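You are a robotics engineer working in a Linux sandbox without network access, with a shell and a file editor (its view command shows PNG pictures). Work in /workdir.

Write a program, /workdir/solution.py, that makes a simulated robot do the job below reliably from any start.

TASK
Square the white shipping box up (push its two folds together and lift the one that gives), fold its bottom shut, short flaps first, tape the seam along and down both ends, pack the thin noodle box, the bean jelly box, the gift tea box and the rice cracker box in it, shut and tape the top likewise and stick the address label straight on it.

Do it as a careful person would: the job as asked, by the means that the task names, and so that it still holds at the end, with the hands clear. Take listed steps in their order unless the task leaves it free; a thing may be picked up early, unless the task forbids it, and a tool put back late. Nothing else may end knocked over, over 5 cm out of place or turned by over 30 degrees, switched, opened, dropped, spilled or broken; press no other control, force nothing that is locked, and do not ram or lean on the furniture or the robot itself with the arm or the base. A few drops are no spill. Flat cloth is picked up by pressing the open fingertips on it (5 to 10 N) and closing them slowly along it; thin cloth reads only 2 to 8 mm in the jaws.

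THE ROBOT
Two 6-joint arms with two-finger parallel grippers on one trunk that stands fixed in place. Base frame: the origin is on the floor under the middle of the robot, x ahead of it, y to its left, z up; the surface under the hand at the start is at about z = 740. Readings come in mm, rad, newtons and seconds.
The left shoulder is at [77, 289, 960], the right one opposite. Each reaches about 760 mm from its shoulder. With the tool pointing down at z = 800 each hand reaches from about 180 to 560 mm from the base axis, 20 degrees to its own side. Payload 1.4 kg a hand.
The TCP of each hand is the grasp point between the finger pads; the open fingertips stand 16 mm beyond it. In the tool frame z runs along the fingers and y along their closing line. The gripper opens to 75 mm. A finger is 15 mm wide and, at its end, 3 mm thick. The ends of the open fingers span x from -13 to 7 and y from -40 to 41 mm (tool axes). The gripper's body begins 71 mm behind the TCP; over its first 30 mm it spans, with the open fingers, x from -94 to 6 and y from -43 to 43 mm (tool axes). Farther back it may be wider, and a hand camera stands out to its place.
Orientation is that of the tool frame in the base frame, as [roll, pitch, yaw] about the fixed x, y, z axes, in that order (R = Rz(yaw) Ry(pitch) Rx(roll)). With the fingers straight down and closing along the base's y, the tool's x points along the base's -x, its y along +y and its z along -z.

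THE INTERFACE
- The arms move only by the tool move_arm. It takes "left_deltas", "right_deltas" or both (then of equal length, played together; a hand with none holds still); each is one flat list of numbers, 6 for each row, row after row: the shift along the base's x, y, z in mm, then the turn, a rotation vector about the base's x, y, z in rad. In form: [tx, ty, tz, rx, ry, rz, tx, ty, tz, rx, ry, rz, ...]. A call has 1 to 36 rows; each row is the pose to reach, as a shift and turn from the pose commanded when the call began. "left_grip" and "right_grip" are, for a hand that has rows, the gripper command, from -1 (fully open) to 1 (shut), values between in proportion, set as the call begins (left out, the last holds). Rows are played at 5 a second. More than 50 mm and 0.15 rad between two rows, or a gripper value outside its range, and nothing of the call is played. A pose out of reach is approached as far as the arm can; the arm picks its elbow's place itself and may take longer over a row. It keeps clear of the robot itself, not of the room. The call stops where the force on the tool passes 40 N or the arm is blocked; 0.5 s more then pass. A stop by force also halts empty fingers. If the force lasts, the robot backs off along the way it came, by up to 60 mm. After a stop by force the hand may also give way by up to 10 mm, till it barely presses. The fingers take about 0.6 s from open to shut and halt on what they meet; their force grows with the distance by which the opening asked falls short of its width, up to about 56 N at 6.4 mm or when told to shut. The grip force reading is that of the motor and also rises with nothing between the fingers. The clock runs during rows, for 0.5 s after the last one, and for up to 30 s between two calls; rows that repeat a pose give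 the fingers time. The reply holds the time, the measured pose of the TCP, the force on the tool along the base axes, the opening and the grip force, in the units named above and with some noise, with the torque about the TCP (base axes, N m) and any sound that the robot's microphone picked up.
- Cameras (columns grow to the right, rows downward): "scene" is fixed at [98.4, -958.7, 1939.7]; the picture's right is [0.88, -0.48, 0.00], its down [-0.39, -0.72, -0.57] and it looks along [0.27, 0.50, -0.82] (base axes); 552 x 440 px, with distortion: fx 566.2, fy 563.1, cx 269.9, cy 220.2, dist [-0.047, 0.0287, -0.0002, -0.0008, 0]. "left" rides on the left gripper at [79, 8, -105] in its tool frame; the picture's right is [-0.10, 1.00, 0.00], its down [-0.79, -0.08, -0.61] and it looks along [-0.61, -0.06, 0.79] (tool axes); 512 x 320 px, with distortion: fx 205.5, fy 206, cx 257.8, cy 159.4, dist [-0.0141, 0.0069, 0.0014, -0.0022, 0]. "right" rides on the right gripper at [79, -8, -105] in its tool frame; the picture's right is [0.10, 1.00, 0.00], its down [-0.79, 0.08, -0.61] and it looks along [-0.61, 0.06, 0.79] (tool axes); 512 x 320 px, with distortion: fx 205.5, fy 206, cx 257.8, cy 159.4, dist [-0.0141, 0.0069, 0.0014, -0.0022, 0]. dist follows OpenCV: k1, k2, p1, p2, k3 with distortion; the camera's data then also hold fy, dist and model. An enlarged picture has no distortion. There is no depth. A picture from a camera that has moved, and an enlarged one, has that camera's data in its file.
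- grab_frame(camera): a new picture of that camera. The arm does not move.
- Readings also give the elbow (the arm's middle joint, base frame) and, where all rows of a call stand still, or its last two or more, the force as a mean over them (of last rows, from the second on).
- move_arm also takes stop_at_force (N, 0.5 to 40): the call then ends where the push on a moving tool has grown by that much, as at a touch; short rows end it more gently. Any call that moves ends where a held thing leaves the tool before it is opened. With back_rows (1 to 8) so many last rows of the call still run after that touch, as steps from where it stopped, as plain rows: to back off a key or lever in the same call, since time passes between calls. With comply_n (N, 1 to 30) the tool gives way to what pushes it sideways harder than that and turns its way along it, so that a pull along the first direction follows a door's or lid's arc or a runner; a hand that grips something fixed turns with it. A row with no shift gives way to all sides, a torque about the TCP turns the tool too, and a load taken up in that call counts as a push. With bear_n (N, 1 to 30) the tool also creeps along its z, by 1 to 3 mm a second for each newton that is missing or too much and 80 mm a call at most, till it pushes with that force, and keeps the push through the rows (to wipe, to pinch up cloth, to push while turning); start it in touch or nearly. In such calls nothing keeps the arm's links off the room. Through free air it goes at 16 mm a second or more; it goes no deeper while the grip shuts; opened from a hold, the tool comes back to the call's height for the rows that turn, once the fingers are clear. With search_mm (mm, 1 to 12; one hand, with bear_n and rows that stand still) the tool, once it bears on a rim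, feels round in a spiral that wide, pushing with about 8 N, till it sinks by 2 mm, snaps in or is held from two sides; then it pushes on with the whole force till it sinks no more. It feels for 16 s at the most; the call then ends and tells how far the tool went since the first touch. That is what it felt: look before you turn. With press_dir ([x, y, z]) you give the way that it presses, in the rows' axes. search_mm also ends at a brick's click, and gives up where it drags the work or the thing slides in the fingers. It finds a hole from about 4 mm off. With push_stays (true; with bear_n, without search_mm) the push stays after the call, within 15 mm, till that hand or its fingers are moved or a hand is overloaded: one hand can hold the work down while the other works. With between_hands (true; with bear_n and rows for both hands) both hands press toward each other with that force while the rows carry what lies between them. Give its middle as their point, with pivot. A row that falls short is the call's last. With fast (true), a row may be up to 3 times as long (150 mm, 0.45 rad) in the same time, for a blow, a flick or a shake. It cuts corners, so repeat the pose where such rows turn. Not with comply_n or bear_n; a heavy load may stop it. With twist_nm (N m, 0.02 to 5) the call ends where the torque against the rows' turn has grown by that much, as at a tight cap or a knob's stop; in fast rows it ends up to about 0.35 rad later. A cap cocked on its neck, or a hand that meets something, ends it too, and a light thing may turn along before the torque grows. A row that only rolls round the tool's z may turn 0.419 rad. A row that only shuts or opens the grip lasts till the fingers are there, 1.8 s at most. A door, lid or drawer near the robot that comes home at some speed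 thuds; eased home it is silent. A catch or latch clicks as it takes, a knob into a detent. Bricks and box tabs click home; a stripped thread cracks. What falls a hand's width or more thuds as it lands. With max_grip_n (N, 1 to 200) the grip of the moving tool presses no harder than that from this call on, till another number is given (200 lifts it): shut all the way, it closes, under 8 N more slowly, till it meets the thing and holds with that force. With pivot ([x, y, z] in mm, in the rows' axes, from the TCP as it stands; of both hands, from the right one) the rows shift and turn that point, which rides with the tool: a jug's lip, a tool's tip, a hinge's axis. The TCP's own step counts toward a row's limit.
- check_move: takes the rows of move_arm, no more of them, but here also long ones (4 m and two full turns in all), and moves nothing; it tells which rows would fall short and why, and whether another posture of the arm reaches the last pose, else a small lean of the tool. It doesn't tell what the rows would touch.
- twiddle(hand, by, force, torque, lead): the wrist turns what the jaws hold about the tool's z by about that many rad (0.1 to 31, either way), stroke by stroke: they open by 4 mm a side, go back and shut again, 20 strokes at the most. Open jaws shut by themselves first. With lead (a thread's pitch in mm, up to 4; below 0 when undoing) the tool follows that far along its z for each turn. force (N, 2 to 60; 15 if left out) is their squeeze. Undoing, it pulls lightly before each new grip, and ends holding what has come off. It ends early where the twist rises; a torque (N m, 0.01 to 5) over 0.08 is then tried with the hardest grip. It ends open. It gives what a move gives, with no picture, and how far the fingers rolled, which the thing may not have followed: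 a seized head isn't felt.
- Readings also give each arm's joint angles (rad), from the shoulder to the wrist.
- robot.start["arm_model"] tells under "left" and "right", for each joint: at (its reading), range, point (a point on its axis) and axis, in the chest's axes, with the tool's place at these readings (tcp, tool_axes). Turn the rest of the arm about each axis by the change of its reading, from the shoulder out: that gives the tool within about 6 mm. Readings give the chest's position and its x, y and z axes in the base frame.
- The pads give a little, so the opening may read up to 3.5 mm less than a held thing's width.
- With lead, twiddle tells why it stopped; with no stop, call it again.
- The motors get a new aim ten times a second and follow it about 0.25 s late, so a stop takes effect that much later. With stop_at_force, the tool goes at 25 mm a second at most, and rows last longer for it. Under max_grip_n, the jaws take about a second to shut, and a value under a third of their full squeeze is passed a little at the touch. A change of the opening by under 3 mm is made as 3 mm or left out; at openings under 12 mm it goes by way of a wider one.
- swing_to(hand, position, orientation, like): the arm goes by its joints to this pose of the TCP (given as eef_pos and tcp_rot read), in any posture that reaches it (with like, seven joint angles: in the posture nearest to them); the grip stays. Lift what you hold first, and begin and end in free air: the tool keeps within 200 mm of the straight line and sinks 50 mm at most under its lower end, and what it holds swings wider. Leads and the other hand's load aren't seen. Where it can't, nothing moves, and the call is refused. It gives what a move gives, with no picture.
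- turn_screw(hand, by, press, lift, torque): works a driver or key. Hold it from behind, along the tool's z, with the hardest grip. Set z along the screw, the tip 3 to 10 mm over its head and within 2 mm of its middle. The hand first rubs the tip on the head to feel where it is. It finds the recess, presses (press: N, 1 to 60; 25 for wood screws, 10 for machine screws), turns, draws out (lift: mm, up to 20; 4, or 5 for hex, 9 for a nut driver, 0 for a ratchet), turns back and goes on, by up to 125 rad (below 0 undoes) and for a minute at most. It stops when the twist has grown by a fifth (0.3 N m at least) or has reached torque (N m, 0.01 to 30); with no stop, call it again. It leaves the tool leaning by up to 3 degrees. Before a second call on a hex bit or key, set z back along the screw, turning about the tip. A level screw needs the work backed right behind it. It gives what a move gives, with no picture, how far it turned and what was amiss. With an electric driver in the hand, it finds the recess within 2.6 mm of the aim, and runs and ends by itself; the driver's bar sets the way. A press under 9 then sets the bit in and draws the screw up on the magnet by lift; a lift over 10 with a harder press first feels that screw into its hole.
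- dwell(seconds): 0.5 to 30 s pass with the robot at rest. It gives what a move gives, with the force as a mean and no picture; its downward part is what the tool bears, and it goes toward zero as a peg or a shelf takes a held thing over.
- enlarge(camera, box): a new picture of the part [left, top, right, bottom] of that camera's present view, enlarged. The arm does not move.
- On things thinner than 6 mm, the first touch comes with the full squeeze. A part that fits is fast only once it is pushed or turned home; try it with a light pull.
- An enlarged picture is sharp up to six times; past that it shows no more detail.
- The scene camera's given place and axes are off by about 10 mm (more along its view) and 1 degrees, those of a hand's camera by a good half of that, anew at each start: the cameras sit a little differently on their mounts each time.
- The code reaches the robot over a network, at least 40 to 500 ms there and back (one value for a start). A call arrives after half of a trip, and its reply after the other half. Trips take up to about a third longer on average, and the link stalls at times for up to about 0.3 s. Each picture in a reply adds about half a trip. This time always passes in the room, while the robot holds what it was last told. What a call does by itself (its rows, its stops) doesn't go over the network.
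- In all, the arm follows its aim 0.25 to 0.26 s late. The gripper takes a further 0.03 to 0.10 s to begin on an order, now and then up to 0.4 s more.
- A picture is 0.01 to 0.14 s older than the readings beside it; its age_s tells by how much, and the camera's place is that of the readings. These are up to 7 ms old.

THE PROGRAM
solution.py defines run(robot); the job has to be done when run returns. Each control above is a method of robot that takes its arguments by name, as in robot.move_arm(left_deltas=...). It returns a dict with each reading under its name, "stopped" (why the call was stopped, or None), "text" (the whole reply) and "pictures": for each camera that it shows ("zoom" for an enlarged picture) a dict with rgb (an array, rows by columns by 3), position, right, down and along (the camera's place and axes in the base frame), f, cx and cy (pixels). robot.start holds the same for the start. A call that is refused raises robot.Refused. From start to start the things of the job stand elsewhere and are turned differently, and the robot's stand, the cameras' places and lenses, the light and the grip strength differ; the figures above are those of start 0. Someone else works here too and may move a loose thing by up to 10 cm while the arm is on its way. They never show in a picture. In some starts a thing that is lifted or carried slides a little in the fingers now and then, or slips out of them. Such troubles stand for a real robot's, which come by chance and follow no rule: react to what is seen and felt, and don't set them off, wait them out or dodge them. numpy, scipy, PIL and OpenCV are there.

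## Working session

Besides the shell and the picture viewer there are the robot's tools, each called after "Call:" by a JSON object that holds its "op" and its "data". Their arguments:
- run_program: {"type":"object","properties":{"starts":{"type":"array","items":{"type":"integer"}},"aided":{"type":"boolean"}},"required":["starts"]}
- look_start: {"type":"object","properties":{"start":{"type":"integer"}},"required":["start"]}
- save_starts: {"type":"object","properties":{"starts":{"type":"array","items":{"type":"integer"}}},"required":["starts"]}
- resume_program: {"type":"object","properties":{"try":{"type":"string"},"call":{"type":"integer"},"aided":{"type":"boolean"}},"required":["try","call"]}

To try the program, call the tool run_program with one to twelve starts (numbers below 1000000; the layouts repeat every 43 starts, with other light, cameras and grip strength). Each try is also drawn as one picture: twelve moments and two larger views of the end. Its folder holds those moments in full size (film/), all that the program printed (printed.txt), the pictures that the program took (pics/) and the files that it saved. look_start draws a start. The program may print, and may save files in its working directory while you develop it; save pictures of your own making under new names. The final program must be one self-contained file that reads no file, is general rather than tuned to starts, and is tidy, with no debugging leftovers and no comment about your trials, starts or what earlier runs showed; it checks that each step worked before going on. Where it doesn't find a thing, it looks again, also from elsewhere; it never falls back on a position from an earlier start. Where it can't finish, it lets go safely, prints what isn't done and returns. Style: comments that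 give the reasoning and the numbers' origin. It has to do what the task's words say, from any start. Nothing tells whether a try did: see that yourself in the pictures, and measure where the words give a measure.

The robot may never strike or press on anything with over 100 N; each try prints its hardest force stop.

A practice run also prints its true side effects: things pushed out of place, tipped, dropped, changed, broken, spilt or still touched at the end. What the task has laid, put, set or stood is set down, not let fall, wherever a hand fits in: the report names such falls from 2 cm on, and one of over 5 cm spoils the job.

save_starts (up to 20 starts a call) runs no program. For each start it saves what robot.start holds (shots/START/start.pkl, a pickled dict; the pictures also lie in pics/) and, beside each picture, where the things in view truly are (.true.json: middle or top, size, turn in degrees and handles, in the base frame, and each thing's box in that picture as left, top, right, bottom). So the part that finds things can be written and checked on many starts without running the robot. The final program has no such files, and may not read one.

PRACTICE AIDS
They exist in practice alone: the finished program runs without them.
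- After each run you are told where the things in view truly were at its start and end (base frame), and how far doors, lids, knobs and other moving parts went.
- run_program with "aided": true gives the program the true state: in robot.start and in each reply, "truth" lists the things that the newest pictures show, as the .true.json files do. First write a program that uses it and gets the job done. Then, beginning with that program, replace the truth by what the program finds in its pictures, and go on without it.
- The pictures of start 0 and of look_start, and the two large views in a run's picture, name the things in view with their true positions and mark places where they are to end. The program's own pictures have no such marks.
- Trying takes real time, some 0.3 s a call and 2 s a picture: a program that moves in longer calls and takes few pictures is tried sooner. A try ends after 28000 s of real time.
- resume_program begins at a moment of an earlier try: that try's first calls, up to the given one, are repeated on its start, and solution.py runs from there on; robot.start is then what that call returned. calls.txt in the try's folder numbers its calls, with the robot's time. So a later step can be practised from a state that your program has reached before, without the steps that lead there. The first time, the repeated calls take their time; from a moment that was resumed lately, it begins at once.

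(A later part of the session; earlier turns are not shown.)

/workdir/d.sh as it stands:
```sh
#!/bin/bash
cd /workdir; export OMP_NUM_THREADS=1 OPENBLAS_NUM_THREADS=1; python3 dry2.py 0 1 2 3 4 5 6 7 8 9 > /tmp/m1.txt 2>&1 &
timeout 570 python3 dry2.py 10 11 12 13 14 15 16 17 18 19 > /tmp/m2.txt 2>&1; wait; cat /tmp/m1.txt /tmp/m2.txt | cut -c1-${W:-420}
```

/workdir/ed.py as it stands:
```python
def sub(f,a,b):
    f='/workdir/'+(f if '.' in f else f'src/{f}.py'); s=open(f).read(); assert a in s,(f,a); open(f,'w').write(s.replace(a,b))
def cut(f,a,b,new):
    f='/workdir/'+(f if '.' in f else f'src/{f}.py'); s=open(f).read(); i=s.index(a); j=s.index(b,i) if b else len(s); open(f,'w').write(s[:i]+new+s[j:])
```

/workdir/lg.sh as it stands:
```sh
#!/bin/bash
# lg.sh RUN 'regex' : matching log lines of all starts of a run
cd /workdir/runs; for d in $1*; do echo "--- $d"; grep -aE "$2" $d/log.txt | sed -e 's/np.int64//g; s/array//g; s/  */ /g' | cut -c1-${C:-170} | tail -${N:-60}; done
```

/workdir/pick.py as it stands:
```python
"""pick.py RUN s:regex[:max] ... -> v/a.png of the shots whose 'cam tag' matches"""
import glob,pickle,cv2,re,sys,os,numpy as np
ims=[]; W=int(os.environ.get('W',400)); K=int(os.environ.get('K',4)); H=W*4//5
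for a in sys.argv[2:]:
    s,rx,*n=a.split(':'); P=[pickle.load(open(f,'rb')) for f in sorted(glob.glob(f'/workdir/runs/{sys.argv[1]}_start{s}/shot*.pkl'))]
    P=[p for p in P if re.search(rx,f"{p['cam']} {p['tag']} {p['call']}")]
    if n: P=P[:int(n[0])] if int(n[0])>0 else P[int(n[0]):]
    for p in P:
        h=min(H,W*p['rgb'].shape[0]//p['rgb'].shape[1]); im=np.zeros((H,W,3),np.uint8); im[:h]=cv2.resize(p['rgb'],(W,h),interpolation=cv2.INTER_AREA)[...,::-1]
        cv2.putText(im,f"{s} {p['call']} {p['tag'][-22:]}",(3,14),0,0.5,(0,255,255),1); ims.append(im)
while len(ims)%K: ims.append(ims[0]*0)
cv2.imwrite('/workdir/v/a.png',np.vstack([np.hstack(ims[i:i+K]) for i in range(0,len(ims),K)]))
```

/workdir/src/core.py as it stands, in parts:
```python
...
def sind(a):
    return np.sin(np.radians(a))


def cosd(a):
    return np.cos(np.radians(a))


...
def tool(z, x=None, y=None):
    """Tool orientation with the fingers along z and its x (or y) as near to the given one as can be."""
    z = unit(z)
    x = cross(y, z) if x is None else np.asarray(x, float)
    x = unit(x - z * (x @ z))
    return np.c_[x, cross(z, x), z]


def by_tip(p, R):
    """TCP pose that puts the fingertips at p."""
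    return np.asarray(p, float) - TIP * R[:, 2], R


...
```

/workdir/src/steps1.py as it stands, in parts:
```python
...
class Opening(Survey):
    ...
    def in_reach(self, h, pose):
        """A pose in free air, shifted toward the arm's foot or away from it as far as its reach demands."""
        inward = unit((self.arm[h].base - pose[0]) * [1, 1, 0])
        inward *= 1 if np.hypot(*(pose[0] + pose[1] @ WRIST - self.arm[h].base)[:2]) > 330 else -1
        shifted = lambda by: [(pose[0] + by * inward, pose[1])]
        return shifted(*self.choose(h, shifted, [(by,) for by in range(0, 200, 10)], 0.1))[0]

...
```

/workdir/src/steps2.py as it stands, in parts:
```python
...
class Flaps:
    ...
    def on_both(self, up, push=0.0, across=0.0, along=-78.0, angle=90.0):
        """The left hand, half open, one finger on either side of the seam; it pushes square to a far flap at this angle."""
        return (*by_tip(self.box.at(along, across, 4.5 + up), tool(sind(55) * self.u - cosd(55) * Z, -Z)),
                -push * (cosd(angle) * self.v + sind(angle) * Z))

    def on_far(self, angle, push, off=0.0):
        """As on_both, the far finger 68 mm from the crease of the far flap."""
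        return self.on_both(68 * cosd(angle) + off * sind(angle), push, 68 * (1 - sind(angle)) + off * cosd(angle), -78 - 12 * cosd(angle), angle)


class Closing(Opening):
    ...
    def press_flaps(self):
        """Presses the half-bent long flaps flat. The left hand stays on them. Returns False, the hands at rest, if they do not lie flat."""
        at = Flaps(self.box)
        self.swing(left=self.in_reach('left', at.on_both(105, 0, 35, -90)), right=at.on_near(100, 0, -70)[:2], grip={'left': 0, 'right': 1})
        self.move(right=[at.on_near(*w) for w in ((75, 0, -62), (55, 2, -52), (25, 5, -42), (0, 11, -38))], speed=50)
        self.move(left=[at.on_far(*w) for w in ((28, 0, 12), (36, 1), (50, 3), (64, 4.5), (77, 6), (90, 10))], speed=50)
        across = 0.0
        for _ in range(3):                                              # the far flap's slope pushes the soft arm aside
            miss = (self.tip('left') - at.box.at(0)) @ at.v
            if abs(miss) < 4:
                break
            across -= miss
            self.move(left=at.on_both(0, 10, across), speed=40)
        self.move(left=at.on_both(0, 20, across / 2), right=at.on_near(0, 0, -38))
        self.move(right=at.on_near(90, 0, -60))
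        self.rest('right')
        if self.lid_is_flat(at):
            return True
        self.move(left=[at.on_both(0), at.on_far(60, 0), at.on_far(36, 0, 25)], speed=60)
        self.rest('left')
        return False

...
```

```bash
cd /workdir; python3 - <<'E'
from ed import *
sub('steps2',"""        return (*by_tip(self.box.at(along, across, 4.5 + up), tool(sind(55) * self.u - cosd(55) * Z, -Z)),
""","""        lean = 55 + 9 * cosd(angle)                                     # flatter where it is high, for the arm's reach
        return (*by_tip(self.box.at(along, across, 4.5 + up), tool(sind(lean) * self.u - cosd(lean) * Z, -Z)),
""")
sub('steps2',"at.on_both(105, 0, 35, -90))","at.on_far(20, 0, 25))")
sub('steps2',"left=self.in_reach('left', at.on_far(20, 0, 25))","left=self.in_reach('left', at.on_both(105, 0, 45, -90, 30))")
E
W=330 ./d.sh | grep -v ' ok [^;]*c   ('
```

```text
4 ok 1104 [ 406. -265.  -90.] [ 332.1 -730.5    6. ] 2hn pn hj pj ht pt pc  crack_open:282 l j3 0.0 (6s)
5 ok 1146 [ 400. -255.  -90.] [ 297.8 -716.5    3. ] 2pj ht pt hc pc dn 1hn pn   (6s)
7 ok 1084 [ 400. -275.  -90.] [ 303.5 -730.2    3. ] 2pj hn pn ht pt pc  crack_open:282 l j3 0.0 (7s)
9 ok 1115 [ 400. -265.  -90.] [ 297.7 -716.3    3. ] 2hn pn pj ht pt hc pc  at_folds:261 r j4 0.02 (6s)
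11 ok 1113 [ 400. -265.  -90.] [ 270.4 -714.2    0. ] 2hn pn pj ht pt hc pc  at_folds:261 r j4 0.02 (6s)
19 ok 1162 [ 400. -235.  -90.] [ 312.6 -690.1    6. ] 2hn pn ht pt hc pc dj 1hj pj   (6s)
```

Call:
{"op": "run_program", "data": {"starts": [1,2,3,4,5,7,12,15], "aided": true}}

```text
start 1: the program ran to its end; ended at 413 s after 224 calls; force stops 0; side effects: none; picture: runs/073_start1/film.png
truly, at the start (base frame, mm): white shipping box middle [440.0, -65.0, 742.0], turned -90.0 degrees; thin noodle box middle [561.0, 299.0, 754.0], turned 87.0 degrees; white shipping box inside top [395.0, -65.0, 828.0], turned -90.0 degrees; bean jelly box middle [492.0, 275.0, 755.0], turned 95.0 degrees; gift tea box middle [454.0, 138.0, 760.0], turned -148.0 degrees; rice cracker box middle [305.0, 336.0, 760.0], turned -66.0 degrees; address label middle [575.0, 150.0, 815.0], turned -90.0 degrees; white shipping box left bottom flap middle [350.0, -30.0, 749.0], turned to 0.0 degrees (shut 90.0, open 0.0); white shipping box front bottom flap middle [346.0, -65.0, 742.0], turned to 0.0 degrees (shut 90.0, open 0.0); white shipping box left wall middle [440.0, -30.0, 749.0], turned to 2.0 degrees (shut 90.0, open 0.0); white shipping box back bottom flap middle [346.0, -235.0, 752.0], turned to 0.0 degrees (shut 90.0, open 0.0); white shipping box right bottom flap middle [350.0, -270.0, 745.0], turned to -0.0 degrees (shut 90.0, open 0.0); white shipping box back wall middle [440.0, -235.0, 752.0], turned to 178.0 degrees (shut 90.0, open 0.0); white shipping box left top flap middle [530.0, -30.0, 749.0], turned to 0.0 degrees (shut 90.0, open 0.0); white shipping box front top flap middle [534.0, -65.0, 742.0], turned to 0.0 degrees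 (shut 90.0, open 0.0); white shipping box right wall middle [440.0, -270.0, 745.0], turned to 2.0 degrees (shut 90.0, open 0.0)
truly, at the end (base frame, mm): white shipping box middle [327.0, -236.0, 876.0], turned -88.0 degrees; thin noodle box middle [561.0, 299.0, 754.0], turned 87.0 degrees; white shipping box inside top [413.0, -233.0, 921.0], turned -88.0 degrees; bean jelly box middle [492.0, 275.0, 755.0], turned 95.0 degrees; gift tea box middle [454.0, 138.0, 760.0], turned -148.0 degrees; address label middle [575.0, 150.0, 815.0], turned -90.0 degrees; white shipping box front bottom flap middle [370.0, -234.0, 927.0], turned to 90.3 degrees (shut 90.0, open 0.0); white shipping box back bottom flap middle [457.0, -231.0, 927.0], turned to 90.2 degrees (shut 90.0, open 0.0); white shipping box back wall middle [500.0, -230.0, 876.0], turned to 90.1 degrees (shut 90.0, open 0.0); white shipping box left bottom flap middle [411.0, -154.0, 923.0], turned to 90.0 degrees (shut 90.0, open 0.0); white shipping box right bottom flap middle [416.0, -311.0, 923.0], turned to 90.0 degrees (shut 90.0, open 0.0); white shipping box left wall middle [410.0, -111.0, 876.0], turned to 89.9 degrees (shut 90.0, open 0.0); white shipping box right wall middle [418.0, -354.0, 876.0], turned to 89.9 degrees (shut 90.0, open 0.0); white shipping box front top flap middle [328.0, -236.0, 783.0], turned to 1.7 degrees (shut 90.0, open 0.0); white shipping box back top flap middle [500.0, -230.0, 783.0], turned to 0.3 degrees (shut 90.0, open 0.0); white shipping box left top flap middle [410.0, -112.0, 787.0], turned to 1.2 degrees (shut 90.0, open 0.0)
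truly, parts that move: white shipping box left bottom flap turns from 90 (shut) to 0 (open) degrees: 0 at the start, 0 to 103.3 on the way, 90 at the end; white shipping box front bottom flap turns from 90 (shut) to 0 (open) degrees: 0 at the start, -0.1 to 90.3 on the way, 90.3 at the end; white shipping box left wall turns from 90 (shut) to 0 (open) degrees: 2 at the start, 2 to 135 on the way, 89.9 at the end; white shipping box back bottom flap turns from 90 (shut) to 0 (open) degrees: 0 at the start, 0 to 90.3 on the way, 90.2 at the end; white shipping box right bottom flap turns from 90 (shut) to 0 (open) degrees: -0 at the start, -0.5 to 102 on the way, 90 at the end; white shipping box back wall turns from 90 (shut) to 0 (open) degrees: 178 at the start, 45 to 178 on the way, 90.1 at the end; white shipping box left top flap turns from 90 (shut) to 0 (open) degrees: 0 at the start, 0 to 4.1 on the way, 1.2 at the end; white shipping box front top flap turns from 90 (shut) to 0 (open) degrees: 0 at the start, 0 to 1.9 on the way, 1.7 at the end

start 2: the program ran to its end; ended at 360 s after 200 calls; force stops 0; side effects: gift carton front bottom is still touched; picture: runs/073_start2/film.png
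truly, at the start (base frame, mm): white shipping box middle [353.0, -236.0, 742.0], turned -79.0 degrees; thin noodle box middle [529.0, 124.0, 754.0], turned 3.0 degrees; white shipping box inside top [310.0, -244.0, 828.0], turned -79.0 degrees; bean jelly box middle [408.0, 23.0, 755.0], turned -171.0 degrees; gift tea box middle [516.0, 228.0, 760.0], turned 176.0 degrees; rice cracker box middle [364.0, 233.0, 760.0], turned -177.0 degrees; address label middle [554.0, 1.0, 815.0], turned -76.0 degrees; white shipping box left wall middle [347.0, -202.0, 749.0], turned to 2.0 degrees (shut 90.0, open 0.0); white shipping box left bottom flap middle [259.0, -218.0, 749.0], turned to 0.0 degrees (shut 90.0, open 0.0); white shipping box front bottom flap middle [261.0, -253.0, 742.0], turned to 0.0 degrees (shut 90.0, open 0.0); white shipping box left top flap middle [435.0, -185.0, 749.0], turned to 0.0 degrees (shut 90.0, open 0.0); white shipping box front top flap middle [446.0, -219.0, 742.0], turned to 0.0 degrees (shut 90.0, open 0.0); white shipping box back wall middle [385.0, -403.0, 752.0], turned to 178.0 degrees (shut 90.0, open 0.0); white shipping box back bottom flap middle [293.0, -420.0, 752.0], turned to 0.0 degrees (shut 90.0, open 0.0); white shipping box back top flap middle [477.0, -386.0, 752.0], turned to 0.0 degrees (shut 90.0, open 0.0); label feeder middle [579.0, 7.0, 777.0], turned -76.0 degrees
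truly, at the end (base frame, mm): white shipping box middle [320.0, -217.0, 876.0], turned -88.0 degrees; thin noodle box middle [529.0, 124.0, 754.0], turned 3.0 degrees; white shipping box inside top [406.0, -214.0, 921.0], turned -88.0 degrees; bean jelly box middle [408.0, 23.0, 755.0], turned -171.0 degrees; gift tea box middle [516.0, 228.0, 760.0], turned 176.0 degrees; rice cracker box middle [364.0, 233.0, 760.0], turned -177.0 degrees; address label middle [554.0, 1.0, 815.0], turned -76.0 degrees; white shipping box left bottom flap middle [404.0, -136.0, 923.0], turned to 89.7 degrees (shut 90.0, open 0.0); white shipping box left wall middle [403.0, -92.0, 876.0], turned to 89.9 degrees (shut 90.0, open 0.0); white shipping box back bottom flap middle [450.0, -213.0, 927.0], turned to 89.8 degrees (shut 90.0, open 0.0); white shipping box front bottom flap middle [363.0, -216.0, 927.0], turned to 89.8 degrees (shut 90.0, open 0.0); white shipping box back wall middle [493.0, -212.0, 876.0], turned to 90.1 degrees (shut 90.0, open 0.0); white shipping box right bottom flap middle [409.0, -293.0, 923.0], turned to 89.7 degrees (shut 90.0, open 0.0); white shipping box left top flap middle [403.0, -93.0, 787.0], turned to 1.2 degrees (shut 90.0, open 0.0); white shipping box back top flap middle [493.0, -212.0, 783.0], turned to 0.9 degrees (shut 90.0, open 0.0); white shipping box front top flap middle [320.0, -217.0, 783.0], turned to 0.7 degrees (shut 90.0, open 0.0)
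truly, parts that move: white shipping box left wall turns from 90 (shut) to 0 (open) degrees: 2 at the start, 2 to 135 on the way, 89.9 at the end; white shipping box left bottom flap turns from 90 (shut) to 0 (open) degrees: 0 at the start, 0 to 104.9 on the way, 89.7 at the end; white shipping box front bottom flap turns from 90 (shut) to 0 (open) degrees: 0 at the start, 0 to 90.3 on the way, 89.8 at the end; white shipping box left top flap turns from 90 (shut) to 0 (open) degrees: 0 at the start, 0 to 3.6 on the way, 1.2 at the end; white shipping box front top flap turns from 90 (shut) to 0 (open) degrees: 0 at the start, 0 to 0.8 on the way, 0.7 at the end; white shipping box back wall turns from 90 (shut) to 0 (open) degrees: 178 at the start, 45 to 178 on the way, 90.1 at the end; white shipping box back bottom flap turns from 90 (shut) to 0 (open) degrees: 0 at the start, -0.1 to 90.3 on the way, 89.8 at the end; white shipping box back top flap turns from 90 (shut) to 0 (open) degrees: 0 at the start, -1.1 to 1.5 on the way, 0.9 at the end

start 3: the program ran to its end; ended at 424 s after 218 calls; force stops 0; side effects: none; picture: runs/073_start3/film.png
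truly, at the start (base frame, mm): thin noodle box middle [514.0, 259.0, 754.0], turned -147.0 degrees; white shipping box inside top [319.0, -133.0, 828.0], turned -87.0 degrees; bean jelly box middle [308.0, 61.0, 755.0], turned 8.0 degrees; gift tea box middle [341.0, 178.0, 760.0], turned 3.0 degrees; rice cracker box middle [289.0, 296.0, 760.0], turned -120.0 degrees; address label middle [529.0, 90.0, 815.0], turned -110.0 degrees; white shipping box left bottom flap middle [271.0, -100.0, 749.0], turned to 0.0 degrees (shut 90.0, open 0.0); white shipping box left wall middle [361.0, -95.0, 749.0], turned to 2.0 degrees (shut 90.0, open 0.0); white shipping box front bottom flap middle [269.0, -136.0, 742.0], turned to 0.0 degrees (shut 90.0, open 0.0); white shipping box left top flap middle [451.0, -90.0, 749.0], turned to 0.0 degrees (shut 90.0, open 0.0); white shipping box front top flap middle [457.0, -124.0, 742.0], turned to 0.0 degrees (shut 90.0, open 0.0); white shipping box back wall middle [373.0, -300.0, 752.0], turned to 178.0 degrees (shut 90.0, open 0.0); white shipping box back bottom flap middle [280.0, -305.0, 752.0], turned to 0.0 degrees (shut 90.0, open 0.0); white shipping box right bottom flap middle [286.0, -340.0, 745.0], turned to -0.0 degrees (shut 90.0, open 0.0); white shipping box back top flap middle [467.0, -294.0, 752.0], turned to 0.0 degrees (shut 90.0, open 0.0); white shipping box right wall middle [375.0, -335.0, 745.0], turned to 2.0 degrees (shut 90.0, open 0.0)
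truly, at the end (base frame, mm): white shipping box middle [324.0, -236.0, 876.0], turned -88.0 degrees; thin noodle box middle [514.0, 259.0, 754.0], turned -147.0 degrees; white shipping box inside top [411.0, -232.0, 921.0], turned -88.0 degrees; bean jelly box middle [308.0, 61.0, 755.0], turned 8.0 degrees; gift tea box middle [341.0, 178.0, 760.0], turned 3.0 degrees; address label middle [529.0, 90.0, 815.0], turned -110.0 degrees; white shipping box back bottom flap middle [455.0, -231.0, 927.0], turned to 90.2 degrees (shut 90.0, open 0.0); white shipping box front bottom flap middle [368.0, -234.0, 927.0], turned to 90.3 degrees (shut 90.0, open 0.0); white shipping box back wall middle [498.0, -229.0, 876.0], turned to 90.2 degrees (shut 90.0, open 0.0); white shipping box left bottom flap middle [408.0, -154.0, 923.0], turned to 90.0 degrees (shut 90.0, open 0.0); white shipping box right bottom flap middle [414.0, -311.0, 923.0], turned to 90.0 degrees (shut 90.0, open 0.0); white shipping box left wall middle [407.0, -111.0, 876.0], turned to 89.8 degrees (shut 90.0, open 0.0); white shipping box right wall middle [416.0, -354.0, 876.0], turned to 89.8 degrees (shut 90.0, open 0.0); white shipping box back top flap middle [497.0, -229.0, 783.0], turned to 1.4 degrees (shut 90.0, open 0.0); white shipping box front top flap middle [325.0, -236.0, 783.0], turned to 0.4 degrees (shut 90.0, open 0.0); white shipping box left top flap middle [407.0, -112.0, 787.0], turned to 1.2 degrees (shut 90.0, open 0.0)
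truly, parts that move: white shipping box left bottom flap turns from 90 (shut) to 0 (open) degrees: 0 at the start, 0 to 104.3 on the way, 90 at the end; white shipping box left wall turns from 90 (shut) to 0 (open) degrees: 2 at the start, 2 to 135 on the way, 89.8 at the end; white shipping box front bottom flap turns from 90 (shut) to 0 (open) degrees: 0 at the start, -1 to 90.3 on the way, 90.3 at the end; white shipping box left top flap turns from 90 (shut) to 0 (open) degrees: 0 at the start, 0 to 2.9 on the way, 1.2 at the end; white shipping box front top flap turns from 90 (shut) to 0 (open) degrees: 0 at the start, 0 to 0.9 on the way, 0.4 at the end; white shipping box back wall turns from 90 (shut) to 0 (open) degrees: 178 at the start, 45 to 178 on the way, 90.2 at the end; white shipping box back bottom flap turns from 90 (shut) to 0 (open) degrees: 0 at the start, 0 to 90.3 on the way, 90.2 at the end; white shipping box right bottom flap turns from 90 (shut) to 0 (open) degrees: -0 at the start, -0.1 to 102.9 on the way, 90 at the end

start 4: the program ran to its end; ended at 520 s after 260 calls; force stops 0; side effects: none; picture: runs/073_start4/film.png
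truly, at the start (base frame, mm): white shipping box middle [461.0, -236.0, 742.0], turned -78.0 degrees; thin noodle box middle [654.0, 105.0, 754.0], turned 172.0 degrees; white shipping box inside top [417.0, -245.0, 828.0], turned -78.0 degrees; bean jelly box middle [566.0, 243.0, 755.0], turned -169.0 degrees; gift tea box middle [514.0, -11.0, 760.0], turned -47.0 degrees; rice cracker box middle [389.0, -20.0, 760.0], turned 130.0 degrees; address label middle [675.0, -54.0, 815.0], turned -74.0 degrees; white shipping box left bottom flap middle [365.0, -220.0, 749.0], turned to 0.0 degrees (shut 90.0, open 0.0); white shipping box front bottom flap middle [369.0, -255.0, 742.0], turned to 0.0 degrees (shut 90.0, open 0.0); white shipping box left wall middle [453.0, -201.0, 749.0], turned to 2.0 degrees (shut 90.0, open 0.0); white shipping box left top flap middle [541.0, -183.0, 749.0], turned to 0.0 degrees (shut 90.0, open 0.0); white shipping box front top flap middle [552.0, -216.0, 742.0], turned to 0.0 degrees (shut 90.0, open 0.0); white shipping box back bottom flap middle [404.0, -421.0, 752.0], turned to 0.0 degrees (shut 90.0, open 0.0); white shipping box back wall middle [496.0, -402.0, 752.0], turned to 178.0 degrees (shut 90.0, open 0.0); label feeder middle [700.0, -47.0, 777.0], turned -74.0 degrees
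truly, at the end (base frame, mm): white shipping box middle [336.0, -278.0, 876.0], turned -87.0 degrees; thin noodle box middle [654.0, 105.0, 754.0], turned 172.0 degrees; white shipping box inside top [423.0, -273.0, 921.0], turned -87.0 degrees; bean jelly box middle [566.0, 243.0, 755.0], turned -169.0 degrees; gift tea box middle [514.0, -11.0, 760.0], turned -47.0 degrees; rice cracker box middle [389.0, -20.0, 760.0], turned 130.0 degrees; address label middle [675.0, -54.0, 815.0], turned -74.0 degrees; white shipping box back bottom flap middle [467.0, -271.0, 927.0], turned to 90.3 degrees (shut 90.0, open 0.0); white shipping box front bottom flap middle [379.0, -276.0, 927.0], turned to 90.3 degrees (shut 90.0, open 0.0); white shipping box back wall middle [510.0, -269.0, 876.0], turned to 90.1 degrees (shut 90.0, open 0.0); white shipping box left bottom flap middle [419.0, -195.0, 923.0], turned to 90.0 degrees (shut 90.0, open 0.0); white shipping box right bottom flap middle [427.0, -352.0, 923.0], turned to 90.0 degrees (shut 90.0, open 0.0); white shipping box left wall middle [417.0, -152.0, 876.0], turned to 89.9 degrees (shut 90.0, open 0.0); white shipping box right wall middle [429.0, -395.0, 876.0], turned to 89.9 degrees (shut 90.0, open 0.0); white shipping box back top flap middle [509.0, -269.0, 783.0], turned to 0.3 degrees (shut 90.0, open 0.0); white shipping box front top flap middle [337.0, -278.0, 783.0], turned to 1.1 degrees (shut 90.0, open 0.0)
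truly, parts that move: white shipping box left bottom flap turns from 90 (shut) to 0 (open) degrees: 0 at the start, 0 to 104.6 on the way, 90 at the end; white shipping box front bottom flap turns from 90 (shut) to 0 (open) degrees: 0 at the start, -1.3 to 90.3 on the way, 90.3 at the end; white shipping box left wall turns from 90 (shut) to 0 (open) degrees: 2 at the start, 2 to 135 on the way, 89.9 at the end; white shipping box left top flap turns from 90 (shut) to 0 (open) degrees: 0 at the start, 0 to 3.1 on the way, 1.3 at the end; white shipping box front top flap turns from 90 (shut) to 0 (open) degrees: 0 at the start, 0 to 1.3 on the way, 1.1 at the end; white shipping box back bottom flap turns from 90 (shut) to 0 (open) degrees: 0 at the start, -0.1 to 90.3 on the way, 90.3 at the end; white shipping box back wall turns from 90 (shut) to 0 (open) degrees: 178 at the start, 45 to 178 on the way, 90.1 at the end; white shipping box back top flap turns from 90 (shut) to 0 (open) degrees: 0 at the start, 0 to 1.8 on the way, 0.3 at the end

start 5: the program ran to its end; ended at 340 s after 155 calls; force stops 0; side effects: none; picture: runs/073_start5/film.png
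truly, at the start (base frame, mm): thin noodle box middle [676.0, 191.0, 754.0], turned -104.0 degrees; white shipping box inside top [387.0, -211.0, 828.0], turned -91.0 degrees; bean jelly box middle [446.0, 11.0, 755.0], turned -48.0 degrees; gift tea box middle [560.0, 198.0, 760.0], turned -123.0 degrees; rice cracker box middle [419.0, 204.0, 760.0], turned 93.0 degrees; address label middle [641.0, 10.0, 815.0], turned -116.0 degrees; white shipping box left bottom flap middle [343.0, -174.0, 749.0], turned to 0.0 degrees (shut 90.0, open 0.0); white shipping box front bottom flap middle [338.0, -209.0, 742.0], turned to 0.0 degrees (shut 90.0, open 0.0); white shipping box left wall middle [433.0, -177.0, 749.0], turned to 2.0 degrees (shut 90.0, open 0.0); white shipping box left top flap middle [523.0, -179.0, 749.0], turned to 0.0 degrees (shut 90.0, open 0.0); white shipping box back bottom flap middle [334.0, -379.0, 752.0], turned to 0.0 degrees (shut 90.0, open 0.0); white shipping box front top flap middle [526.0, -214.0, 742.0], turned to 0.0 degrees (shut 90.0, open 0.0); white shipping box back wall middle [428.0, -381.0, 752.0], turned to 178.0 degrees (shut 90.0, open 0.0); white shipping box right bottom flap middle [337.0, -414.0, 745.0], turned to -0.0 degrees (shut 90.0, open 0.0); white shipping box right wall middle [427.0, -417.0, 745.0], turned to 2.0 degrees (shut 90.0, open 0.0); white shipping box back top flap middle [521.0, -384.0, 752.0], turned to 0.0 degrees (shut 90.0, open 0.0)
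truly, at the end (base frame, mm): white shipping box middle [416.0, -191.0, 742.0], turned -94.0 degrees; thin noodle box middle [676.0, 191.0, 754.0], turned -104.0 degrees; bean jelly box middle [446.0, 11.0, 755.0], turned -48.0 degrees; gift tea box middle [560.0, 198.0, 760.0], turned -123.0 degrees; rice cracker box middle [419.0, 204.0, 760.0], turned 93.0 degrees; address label middle [641.0, 10.0, 815.0], turned -116.0 degrees; blue tape gun middle [338.0, -715.0, 769.0], turned 10.0 degrees; white shipping box right bottom flap middle [316.0, -337.0, 822.0], turned to 0.1 degrees (shut 90.0, open 0.0); white shipping box right wall middle [406.0, -343.0, 823.0], turned to 69.2 degrees (shut 90.0, open 0.0); white shipping box right top flap middle [496.0, -348.0, 822.0], turned to -0.0 degrees (shut 90.0, open 0.0); white shipping box back bottom flap middle [318.0, -245.0, 904.0], turned to 0.0 degrees (shut 90.0, open 0.0); white shipping box back wall middle [412.0, -251.0, 904.0], turned to 110.8 degrees (shut 90.0, open 0.0); white shipping box back top flap middle [505.0, -257.0, 904.0], turned to 0.0 degrees (shut 90.0, open 0.0)
truly, parts that move: white shipping box left bottom flap turns from 90 (shut) to 0 (open) degrees: 0 at the start, 0 to 15.6 on the way, 2 at the end; white shipping box front bottom flap turns from 90 (shut) to 0 (open) degrees: 0 at the start, 0 to 0.3 on the way, 0.3 at the end; white shipping box left wall turns from 90 (shut) to 0 (open) degrees: 2 at the start, 2 to 135 on the way, 69.2 at the end; white shipping box left top flap turns from 90 (shut) to 0 (open) degrees: 0 at the start, 0 to 0.1 on the way, 0.1 at the end; white shipping box back bottom flap turns from 90 (shut) to 0 (open) degrees: 0 at the start, 0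 to 0 on the way, 0 at the end; white shipping box front top flap turns from 90 (shut) to 0 (open) degrees: 0 at the start, 0 to 0.8 on the way, 0.7 at the end; white shipping box back wall turns from 90 (shut) to 0 (open) degrees: 178 at the start, 45 to 178 on the way, 110.8 at the end; white shipping box right bottom flap turns from 90 (shut) to 0 (open) degrees: -0 at the start, -0 to 0.1 on the way, 0.1 at the end

start 7: the program ran to its end; ended at 460 s after 226 calls; force stops 0; side effects: none; picture: runs/073_start7/film.png
truly, at the start (base frame, mm): white shipping box middle [457.0, -307.0, 742.0], turned -68.0 degrees; thin noodle box middle [522.0, 159.0, 754.0], turned -94.0 degrees; white shipping box inside top [416.0, -324.0, 828.0], turned -68.0 degrees; bean jelly box middle [450.0, -38.0, 755.0], turned 62.0 degrees; gift tea box middle [414.0, 150.0, 760.0], turned -7.0 degrees; rice cracker box middle [359.0, 34.0, 760.0], turned -89.0 degrees; address label middle [617.0, -22.0, 815.0], turned -90.0 degrees; white shipping box left bottom flap middle [361.0, -308.0, 749.0], turned to 0.0 degrees (shut 90.0, open 0.0); white shipping box front bottom flap middle [370.0, -342.0, 742.0], turned to 0.0 degrees (shut 90.0, open 0.0); white shipping box left wall middle [444.0, -275.0, 749.0], turned to 2.0 degrees (shut 90.0, open 0.0); white shipping box left top flap middle [528.0, -241.0, 749.0], turned to 0.0 degrees (shut 90.0, open 0.0); white shipping box front top flap middle [544.0, -273.0, 742.0], turned to 0.0 degrees (shut 90.0, open 0.0); white shipping box back bottom flap middle [433.0, -500.0, 752.0], turned to 0.0 degrees (shut 90.0, open 0.0); white shipping box back wall middle [520.0, -465.0, 752.0],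 turned to 178.0 degrees (shut 90.0, open 0.0); white shipping box back top flap middle [607.0, -430.0, 752.0], turned to 0.0 degrees (shut 90.0, open 0.0)
truly, at the end (base frame, mm): white shipping box middle [302.0, -267.0, 876.0], turned -89.0 degrees; thin noodle box middle [522.0, 159.0, 754.0], turned -94.0 degrees; white shipping box inside top [389.0, -265.0, 921.0], turned -89.0 degrees; bean jelly box middle [450.0, -38.0, 755.0], turned 62.0 degrees; gift tea box middle [414.0, 150.0, 760.0], turned -7.0 degrees; rice cracker box middle [359.0, 34.0, 760.0], turned -89.0 degrees; address label middle [617.0, -22.0, 815.0], turned -90.0 degrees; white shipping box back bottom flap middle [433.0, -265.0, 927.0], turned to 90.2 degrees (shut 90.0, open 0.0); white shipping box left bottom flap middle [388.0, -187.0, 923.0], turned to 90.0 degrees (shut 90.0, open 0.0); white shipping box back wall middle [476.0, -264.0, 876.0], turned to 90.0 degrees (shut 90.0, open 0.0); white shipping box front bottom flap middle [345.0, -266.0, 927.0], turned to 90.3 degrees (shut 90.0, open 0.0); white shipping box right bottom flap middle [390.0, -344.0, 923.0], turned to 90.0 degrees (shut 90.0, open 0.0); white shipping box left wall middle [387.0, -144.0, 876.0], turned to 90.0 degrees (shut 90.0, open 0.0); white shipping box right wall middle [391.0, -387.0, 876.0], turned to 90.0 degrees (shut 90.0, open 0.0); white shipping box back top flap middle [475.0, -264.0, 783.0], turned to 0.7 degrees (shut 90.0, open 0.0); white shipping box left top flap middle [387.0, -144.0, 787.0], turned to 1.2 degrees (shut 90.0, open 0.0)
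truly, parts that move: white shipping box left bottom flap turns from 90 (shut) to 0 (open) degrees: 0 at the start, 0 to 97.1 on the way, 90 at the end; white shipping box front bottom flap turns from 90 (shut) to 0 (open) degrees: 0 at the start, -0.5 to 90.3 on the way, 90.3 at the end; white shipping box left wall turns from 90 (shut) to 0 (open) degrees: 2 at the start, 2 to 135 on the way, 90 at the end; white shipping box left top flap turns from 90 (shut) to 0 (open) degrees: 0 at the start, 0 to 4.1 on the way, 1.2 at the end; white shipping box front top flap turns from 90 (shut) to 0 (open) degrees: 0 at the start, 0 to 0.9 on the way, 0.6 at the end; white shipping box back bottom flap turns from 90 (shut) to 0 (open) degrees: 0 at the start, 0 to 90.3 on the way, 90.2 at the end; white shipping box back wall turns from 90 (shut) to 0 (open) degrees: 178 at the start, 45 to 178 on the way, 90 at the end; white shipping box back top flap turns from 90 (shut) to 0 (open) degrees: 0 at the start, 0 to 1.2 on the way, 0.7 at the end

start 12: the program ran to its end; ended at 422 s after 218 calls; force stops 0; side effects: none; picture: runs/073_start12/film.png
truly, at the start (base frame, mm): white shipping box middle [405.0, -116.0, 742.0], turned -90.0 degrees; thin noodle box middle [509.0, 268.0, 754.0], turned -21.0 degrees; white shipping box inside top [361.0, -117.0, 828.0], turned -90.0 degrees; bean jelly box middle [321.0, 53.0, 755.0], turned 8.0 degrees; gift tea box middle [362.0, 197.0, 760.0], turned 124.0 degrees; rice cracker box middle [297.0, 309.0, 760.0], turned -16.0 degrees; address label middle [497.0, 94.0, 815.0], turned -77.0 degrees; white shipping box left bottom flap middle [315.0, -82.0, 749.0], turned to 0.0 degrees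 (shut 90.0, open 0.0); white shipping box front bottom flap middle [311.0, -117.0, 742.0], turned to 0.0 degrees (shut 90.0, open 0.0); white shipping box left wall middle [405.0, -81.0, 749.0], turned to 2.0 degrees (shut 90.0, open 0.0); white shipping box back bottom flap middle [312.0, -287.0, 752.0], turned to 0.0 degrees (shut 90.0, open 0.0); white shipping box left top flap middle [495.0, -80.0, 749.0], turned to 0.0 degrees (shut 90.0, open 0.0); label feeder middle [523.0, 99.0, 777.0], turned -77.0 degrees; white shipping box front top flap middle [499.0, -116.0, 742.0], turned to 0.0 degrees (shut 90.0, open 0.0); white shipping box back wall middle [406.0, -286.0, 752.0], turned to 178.0 degrees (shut 90.0, open 0.0); white shipping box right bottom flap middle [317.0, -322.0, 745.0], turned to -0.0 degrees (shut 90.0, open 0.0)
truly, at the end (base frame, mm): white shipping box middle [315.0, -234.0, 876.0], turned -89.0 degrees; thin noodle box middle [509.0, 268.0, 754.0], turned -21.0 degrees; white shipping box inside top [401.0, -233.0, 921.0], turned -89.0 degrees; bean jelly box middle [321.0, 53.0, 755.0], turned 8.0 degrees; gift tea box middle [362.0, 197.0, 760.0], turned 124.0 degrees; rice cracker box middle [297.0, 309.0, 760.0], turned -16.0 degrees; address label middle [497.0, 94.0, 815.0], turned -77.0 degrees; white shipping box back bottom flap middle [445.0, -232.0, 927.0], turned to 90.2 degrees (shut 90.0, open 0.0); white shipping box front bottom flap middle [358.0, -234.0, 927.0], turned to 90.3 degrees (shut 90.0, open 0.0); white shipping box back wall middle [488.0, -232.0, 876.0], turned to 90.1 degrees (shut 90.0, open 0.0); white shipping box left bottom flap middle [400.0, -154.0, 923.0], turned to 90.0 degrees (shut 90.0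, open 0.0); white shipping box right bottom flap middle [403.0, -312.0, 923.0], turned to 90.0 degrees (shut 90.0, open 0.0); white shipping box left wall middle [400.0, -111.0, 876.0], turned to 89.9 degrees (shut 90.0, open 0.0); white shipping box right wall middle [403.0, -355.0, 876.0], turned to 89.9 degrees (shut 90.0, open 0.0); white shipping box back top flap middle [487.0, -232.0, 783.0], turned to 1.4 degrees (shut 90.0, open 0.0); white shipping box front top flap middle [315.0, -234.0, 783.0], turned to 0.2 degrees (shut 90.0, open 0.0)
truly, parts that move: white shipping box left bottom flap turns from 90 (shut) to 0 (open) degrees: 0 at the start, 0 to 105.1 on the way, 90 at the end; white shipping box front bottom flap turns from 90 (shut) to 0 (open) degrees: 0 at the start, 0 to 90.3 on the way, 90.3 at the end; white shipping box left wall turns from 90 (shut) to 0 (open) degrees: 2 at the start, 2 to 135 on the way, 89.9 at the end; white shipping box back bottom flap turns from 90 (shut) to 0 (open) degrees: 0 at the start, 0 to 90.3 on the way, 90.2 at the end; white shipping box left top flap turns from 90 (shut) to 0 (open) degrees: 0 at the start, 0 to 4 on the way, 1.2 at the end; white shipping box front top flap turns from 90 (shut) to 0 (open) degrees: 0 at the start, -0.1 to 0.6 on the way, 0.2 at the end; white shipping box back wall turns from 90 (shut) to 0 (open) degrees: 178 at the start, 45 to 178 on the way, 90.1 at the end; white shipping box right bottom flap turns from 90 (shut) to 0 (open) degrees: -0 at the start, -0 to 103.6 on the way, 90 at the end

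start 15: the program ran to its end; ended at 129 s after 64 calls; force stops 0; side effects: none; picture: runs/073_start15/film.png
truly, at the start (base frame, mm): white shipping box middle [366.0, -122.0, 742.0], turned -72.0 degrees; thin noodle box middle [613.0, 292.0, 754.0], turned -110.0 degrees; white shipping box inside top [323.0, -135.0, 828.0], turned -72.0 degrees; bean jelly box middle [473.0, 97.0, 755.0], turned 0.0 degrees; gift tea box middle [441.0, 201.0, 760.0], turned -29.0 degrees; rice cracker box middle [332.0, 335.0, 760.0], turned -109.0 degrees; address label middle [632.0, 54.0, 815.0], turned -66.0 degrees; white shipping box left bottom flap middle [270.0, -116.0, 749.0], turned to 0.0 degrees (shut 90.0, open 0.0); white shipping box left wall middle [355.0, -88.0, 749.0], turned to 2.0 degrees (shut 90.0, open 0.0); white shipping box front bottom flap middle [277.0, -150.0, 742.0], turned to 0.0 degrees (shut 90.0, open 0.0); white shipping box left top flap middle [441.0, -61.0, 749.0], turned to 0.0 degrees (shut 90.0, open 0.0); white shipping box front top flap middle [455.0, -93.0, 742.0], turned to 0.0 degrees (shut 90.0, open 0.0); white shipping box back bottom flap middle [328.0, -312.0, 752.0], turned to 0.0 degrees (shut 90.0, open 0.0); label feeder middle [655.0, 65.0, 777.0], turned -66.0 degrees; white shipping box back wall middle [417.0, -284.0, 752.0], turned to 178.0 degrees (shut 90.0, open 0.0); white shipping box right bottom flap middle [342.0, -344.0, 745.0], turned to -0.0 degrees (shut 90.0, open 0.0)
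truly, at the end (base frame, mm): white shipping box middle [366.0, -122.0, 742.0], turned -72.0 degrees; thin noodle box middle [613.0, 292.0, 754.0], turned -110.0 degrees; white shipping box inside top [323.0, -135.0, 828.0], turned -72.0 degrees; bean jelly box middle [473.0, 97.0, 755.0], turned 0.0 degrees; gift tea box middle [441.0, 201.0, 760.0], turned -29.0 degrees; address label middle [632.0, 54.0, 815.0], turned -66.0 degrees; blue tape gun middle [446.0, -502.0, 769.0], turned 3.0 degrees; white shipping box right bottom flap middle [342.0, -344.0, 745.0], turned to -0.0 degrees (shut 90.0, open 0.0); white shipping box right wall middle [428.0, -317.0, 745.0], turned to 2.0 degrees (shut 90.0, open 0.0); white shipping box back bottom flap middle [328.0, -312.0, 752.0], turned to 0.0 degrees (shut 90.0, open 0.0); white shipping box back wall middle [417.0, -284.0, 752.0], turned to 178.0 degrees (shut 90.0, open 0.0); white shipping box right top flap middle [514.0, -290.0, 745.0], turned to -0.0 degrees (shut 90.0, open 0.0); white shipping box back top flap middle [507.0, -255.0, 752.0], turned to 0.0 degrees (shut 90.0, open 0.0); white shipping box front bottom flap middle [277.0, -150.0, 742.0], turned to 0.0 degrees (shut 90.0, open 0.0); box leaflet middle [740.0, -308.0, 873.0], turned -85.0 degrees; white shipping box left bottom flap middle [270.0, -116.0, 749.0], turned to 0.0 degrees (shut 90.0, open 0.0)
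truly, parts that move: white shipping box left bottom flap turns from 90 (shut) to 0 (open) degrees: 0 at the start, 0 to 0 on the way, 0 at the end; white shipping box left wall turns from 90 (shut) to 0 (open) degrees: 2 at the start, 2 to 2 on the way, 2 at the end; white shipping box front bottom flap turns from 90 (shut) to 0 (open) degrees: 0 at the start, 0 to 0 on the way, 0 at the end; white shipping box left top flap turns from 90 (shut) to 0 (open) degrees: 0 at the start, 0 to 0 on the way, 0 at the end; white shipping box front top flap turns from 90 (shut) to 0 (open) degrees: 0 at the start, 0 to 0 on the way, 0 at the end; white shipping box back bottom flap turns from 90 (shut) to 0 (open) degrees: 0 at the start, 0 to 0 on the way, 0 at the end; white shipping box back wall turns from 90 (shut) to 0 (open) degrees: 178 at the start, 178 to 178 on the way, 178 at the end; white shipping box right bottom flap turns from 90 (shut) to 0 (open) degrees: -0 at the start, -0 to -0 on the way, -0 at the end
```

```bash
cd /workdir; C=260 ./lg.sh 073 'FAILED|brown|strip |pressed|bent'
```

```text
--- 073_start1
[156 277s] bent [-1.5 0.9 -0.3]
[166 297s] bent [2. 1.9 2.7]
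[180 329s] pressed -0.09 -4.83
[217 406s] brown [0.51, 0.51]
[217 406s] brown [0.0, 0.0]
[217 406s] brown [0.46, 0.46, 0.45, 0.45, 0.45, 0.45, 0.43]
[217 406s] brown [0.46, 0.45, 0.46, 0.46, 0.45, 0.4, 0.11]
[217 406s] strip True True False False
FAILED taping the bottom Trouble('left hand out of reach, approached as far as the arm can: row 20 (row 20: the arm would meet the other arm; short by 19.0 mm and 0.017 rad)') <lambda>:245 tape:283 spin:242 turn_by:229 swing:358 play:289
--- 073_start12
[153 284s] bent [-0.7 2. 0.2]
[163 305s] bent [0.4 0.5 4. ]
[177 338s] pressed -3.37 -5.08
[211 415s] brown [0.51, 0.52]
[211 415s] brown [0.0, 0.0]
[211 415s] brown [0.43, 0.44, 0.43, 0.43, 0.44, 0.44, 0.45]
[211 415s] brown [0.43, 0.42, 0.44, 0.44, 0.46, 0.43, 0.1]
[211 415s] strip True True False False
FAILED taping the bottom Trouble('left hand out of reach, approached as far as the arm can: row 19 (row 19: the arm would meet the other arm; short by 10.0 mm and 0.0 rad)') <lambda>:245 tape:283 spin:242 turn_by:229 swing:358 play:289
--- 073_start15
FAILED making room Trouble('stopped in row 1 (right hand): the held thing left the tool; the commanded pose is now the measured one') make_room:181 shift_gun:170 lay_gun:152 move:338 play:289
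--- 073_start2
[157 274s] bent [-0.9 1.3 1.2]
[167 295s] bent [0.3 2.7 1.4]
[181 327s] pressed 1.39 -4.44
FAILED taping the bottom Trouble('stopped in row 7 (right hand): the held thing left the tool; the commanded pose is now the measured one') <lambda>:245 tape:273 stroke:201 move:338 play:289
--- 073_start3
[155 286s] bent [-0.8 1.4 0.7]
[165 307s] bent [0.4 1.6 0.8]
[179 340s] pressed -4.15 -6.78
[211 416s] brown [0.51, 0.51]
[211 416s] brown [0.0, 0.0]
[211 416s] brown [0.44, 0.45, 0.43, 0.44, 0.45, 0.43, 0.44]
[211 416s] brown [0.44, 0.43, 0.44, 0.44, 0.44, 0.38, 0.14]
[211 416s] strip True True False False
FAILED taping the bottom Trouble('left hand out of reach, approached as far as the arm can: row 20 (row 20: the arm would meet the other arm; short by 33.0 mm and 0.017 rad)') <lambda>:245 tape:283 spin:242 turn_by:229 swing:358 play:289
--- 073_start4
[194 376s] bent [-2.6 -0.5 1.1]
[204 398s] bent [0. 2.7 3.7]
[218 431s] pressed -5.67 -7.32
[253 511s] brown [0.51, 0.51]
[253 511s] brown [0.0, 0.0]
[253 511s] brown [0.44, 0.45, 0.45, 0.43, 0.44, 0.45, 0.45]
[253 511s] brown [0.44, 0.45, 0.45, 0.45, 0.45, 0.37, 0.1]
[253 511s] strip True True False False
FAILED taping the bottom Trouble('left hand out of reach, approached as far as the arm can: row 21 (row 21: the arm would meet the other arm; short by 27.0 mm and 0.017 rad)') <lambda>:245 tape:283 spin:242 turn_by:229 swing:358 play:289
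--- 073_start5
FAILED standing it up Trouble('the right hand cannot reach [ 278. -353. 1007.] (-0.02, [-0.41, 0.08, 1.69, 1.56, 1.24, -0.36])') stand_up:294 square_again:324 at_folds:261 swing:349
--- 073_start7
[161 316s] bent [-1.3 2.1 0.8]
[171 338s] bent [-0. 1. 2.9]
[185 372s] pressed -4.67 -4.91
[219 451s] brown [0.51, 0.52]
[219 451s] brown [0.0, 0.0]
[219 451s] brown [0.45, 0.44, 0.45, 0.43, 0.44, 0.43, 0.44]
[219 451s] brown [0.45, 0.44, 0.43, 0.45, 0.45, 0.43, 0.15]
[219 451s] strip True True False False
FAILED taping the bottom Trouble('left hand out of reach, approached as far as the arm can: row 20 (row 20: the arm would meet the other arm; short by 31.0 mm and 0.017 rad)') <lambda>:245 tape:283 spin:242 turn_by:229 swing:358 play:289
```

```bash
cd /workdir; sed -n '/== 1/,$p' runs/073_start15/log.txt | sed 's/  */ /g; s/array//g' | cut -c1-200; tail -8 runs/073_start15/moves.txt | sed 's/  */ /g' | cut -c1-190; echo; tail -n 9 runs/073_start2/log.txt | sed 's/  */ /g; s/array//g' | cut -c1-200;  tail -9 runs/073_start2/moves.txt | sed 's/  */ /g' | cut -c1-190; sed -n '198,202p' src/steps2.py | cut -c1-100; W=520 K=3 python3 pick.py 073 '15:.:-3' '2:.:-4'
```

```text
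== 1 making room
[53 94s] shift gun [ 460.8 -493.5 2.9] [ 312.5 -690.2 6. ] [ 0. 0. -1.] 0
[55 119s] find the tape gun (([ 462.6, -492.4, 2.5, 0. ]), 41, 45, 28)
FAILED making room Trouble('stopped in row 1 (right hand): the held thing left the tool; the commanded pose is now the measured one') make_room:181 shift_gun:170 lay_gun:152 move:338 play:289
[62 128s] end
 ang backB=0 backT=0 backW=178 frontB=0 rightB=-0 rightT=-0 rightW=2 ('box', [366.0, -122.0, 742.0], -72.0, 0)
54 118.9 take_gun:136 r tip=[ 388.1 -515.4 875.5] d=[ 27.4 47.9 -154.8] F=[-4.8 2.2 -0.5] g=63.7 
56 120.7 take_gun:140 r tip=[ 392. -515.7 801. ] d=[ 1.4 -0.7 -73.2] F=[-5.8 2.8 1.1] g=63.7 
57 121.6 take_gun:141 r tip=[ 392.4 -512. 798.1] d=[1.2 1.7 0. ] F=[0.5 0.3 0. ] g=63.7 
58 122.5 take_gun:141 r tip=[ 391.8 -512.6 797.7] d=[ 1.1 -0.8 2.8] F=[0.2 0.4 0.6] g=63.7 
59 124.0 take_gun:142 r tip=[ 392.9 -514.3 757.6] d=[ 2.4 -1. -37.5] F=[-0.3 0. 0.8] g=63.7 
60 126.2 take_gun:143 r tip=[ 392.4 -514.2 756.6] d=[ 1.2 -0.3 1.5] F=[-0.7 0.7 1. ] g=21.8 
61 127.3 shift_gun:169 r tip=[ 398.3 -516.9 787.1] d=[ 7.5 -3.4 31.9] F=[ 3.7 -1.7 -0.8] g=24.3 
62 128.5 lay_gun:152 r tip=[ 396.8 -521.2 787.6] d=[-6. -3.3 -2. ] F=[-0.2 -0.1 0.5] g=0.0 stopped in row 1 (right hand): the held thing left the tool; the commanded pose is now the measured

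[183 333s] find the tape gun (([ 311.2, -692.6, 5.3, 0. ]), 37, 49, 22)
[191 349s] gun up
 ang backB=90 backT=1 backW=90 frontB=90 leftB=90 leftT=1 leftW=90 rightB=90 ('box', [320.0, -229.0, 876.0], -88.0, 90)
 true gun ([416, -527, 1005], 92, 90) expected [ 405.6 -528.4 1005.7] gap 21.8
 ~ heard: rip, rip, rip call 197
 ~ heard: snap, thud call 198
FAILED taping the bottom Trouble('stopped in row 7 (right hand): the held thing left the tool; the commanded pose is now the measured one') <lambda>:245 tape:273 stroke:201 move:338 play:289
[198 360s] end
 ang backB=90 backT=1 backW=90 frontB=90 frontT=1 leftB=90 leftT=1 leftW=90 rightB=90 ('box', [320.0, -217.0, 876.0], -88.0, 90)
188 338.6 take_gun:142 r tip=[ 265.7 -716.5 759.4] d=[ -0.3 -2. -37.1] F=[ 0.2 -0.3 0.8] g=64.0 
189 340.8 take_gun:143 r tip=[ 264.9 -716.4 758.2] d=[-0.2 -1.4 2. ] F=[-1. 2.5 0.8] g=21.8 
190 343.4 fetch_gun:179 r tip=[ 264.9 -715.2 897. ] d=[ 3.6 2. 143.4] F=[-1.2 8.2 -6.1] g=21.8 
191 348.7 stroke:193 r tip=[ 421.2 -532.3 1056.7] d=[135.3 191.3 121.8] F=[ 3. -6.3 -1.9] g=21.8 
194 350.3 stroke:196 r tip=[ 420.5 -489.4 1035.9] d=[ -5.1 39. -45. ] F=[ 1.5 -3.7 -1.6] g=21.8 
195 351.0 stroke:197 r tip=[ 421. -489.1 1035. ] d=[ -4.9 0.5 -23.2] F=[-1.5 -1. -4. ] g=21.8 
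196 352.2 stroke:198 r tip=[ 421.4 -474.2 1036. ] d=[ -5.4 16.6 -23. ] F=[ 1.8 -1.9 -3. ] g=21.8 
197 357.3 stroke:200 r tip=[ 420.8 -464.2 1107.6] d=[-4.2 11. 48.7] F=[-0.4 -0.2 -8.8] g=21.8 
198 359.6 stroke:201 r tip=[ 423.4 -436.2 1148.8] d=[ 0.9 28.9 18. ] F=[-0.2 -0.6 -0.2] g=0.0 stopped in row 7 (right hand): the held thing left the tool; the commanded pose is now the measu
        self.move(right=gun(134, low, 25), speed=30)
        # 6.5 N make the tape stick, 9 N would tip the carton; the roller goes wide round the corner
        self.move(right=[gun(134, low, 25, -6.5 * u), gun(134, -5, 25, -6.5 * u), gun(134, 8, 25, -4
        self.move(right=[gun(118, 22, 15), gun(108, 17, 10), gun(105, 14, 5, -5 * Z), gun(20, 12, 0,
        self.move(left=[at.on_both(0), at.on_both(35), at.on_both(50, along=-220)])
```

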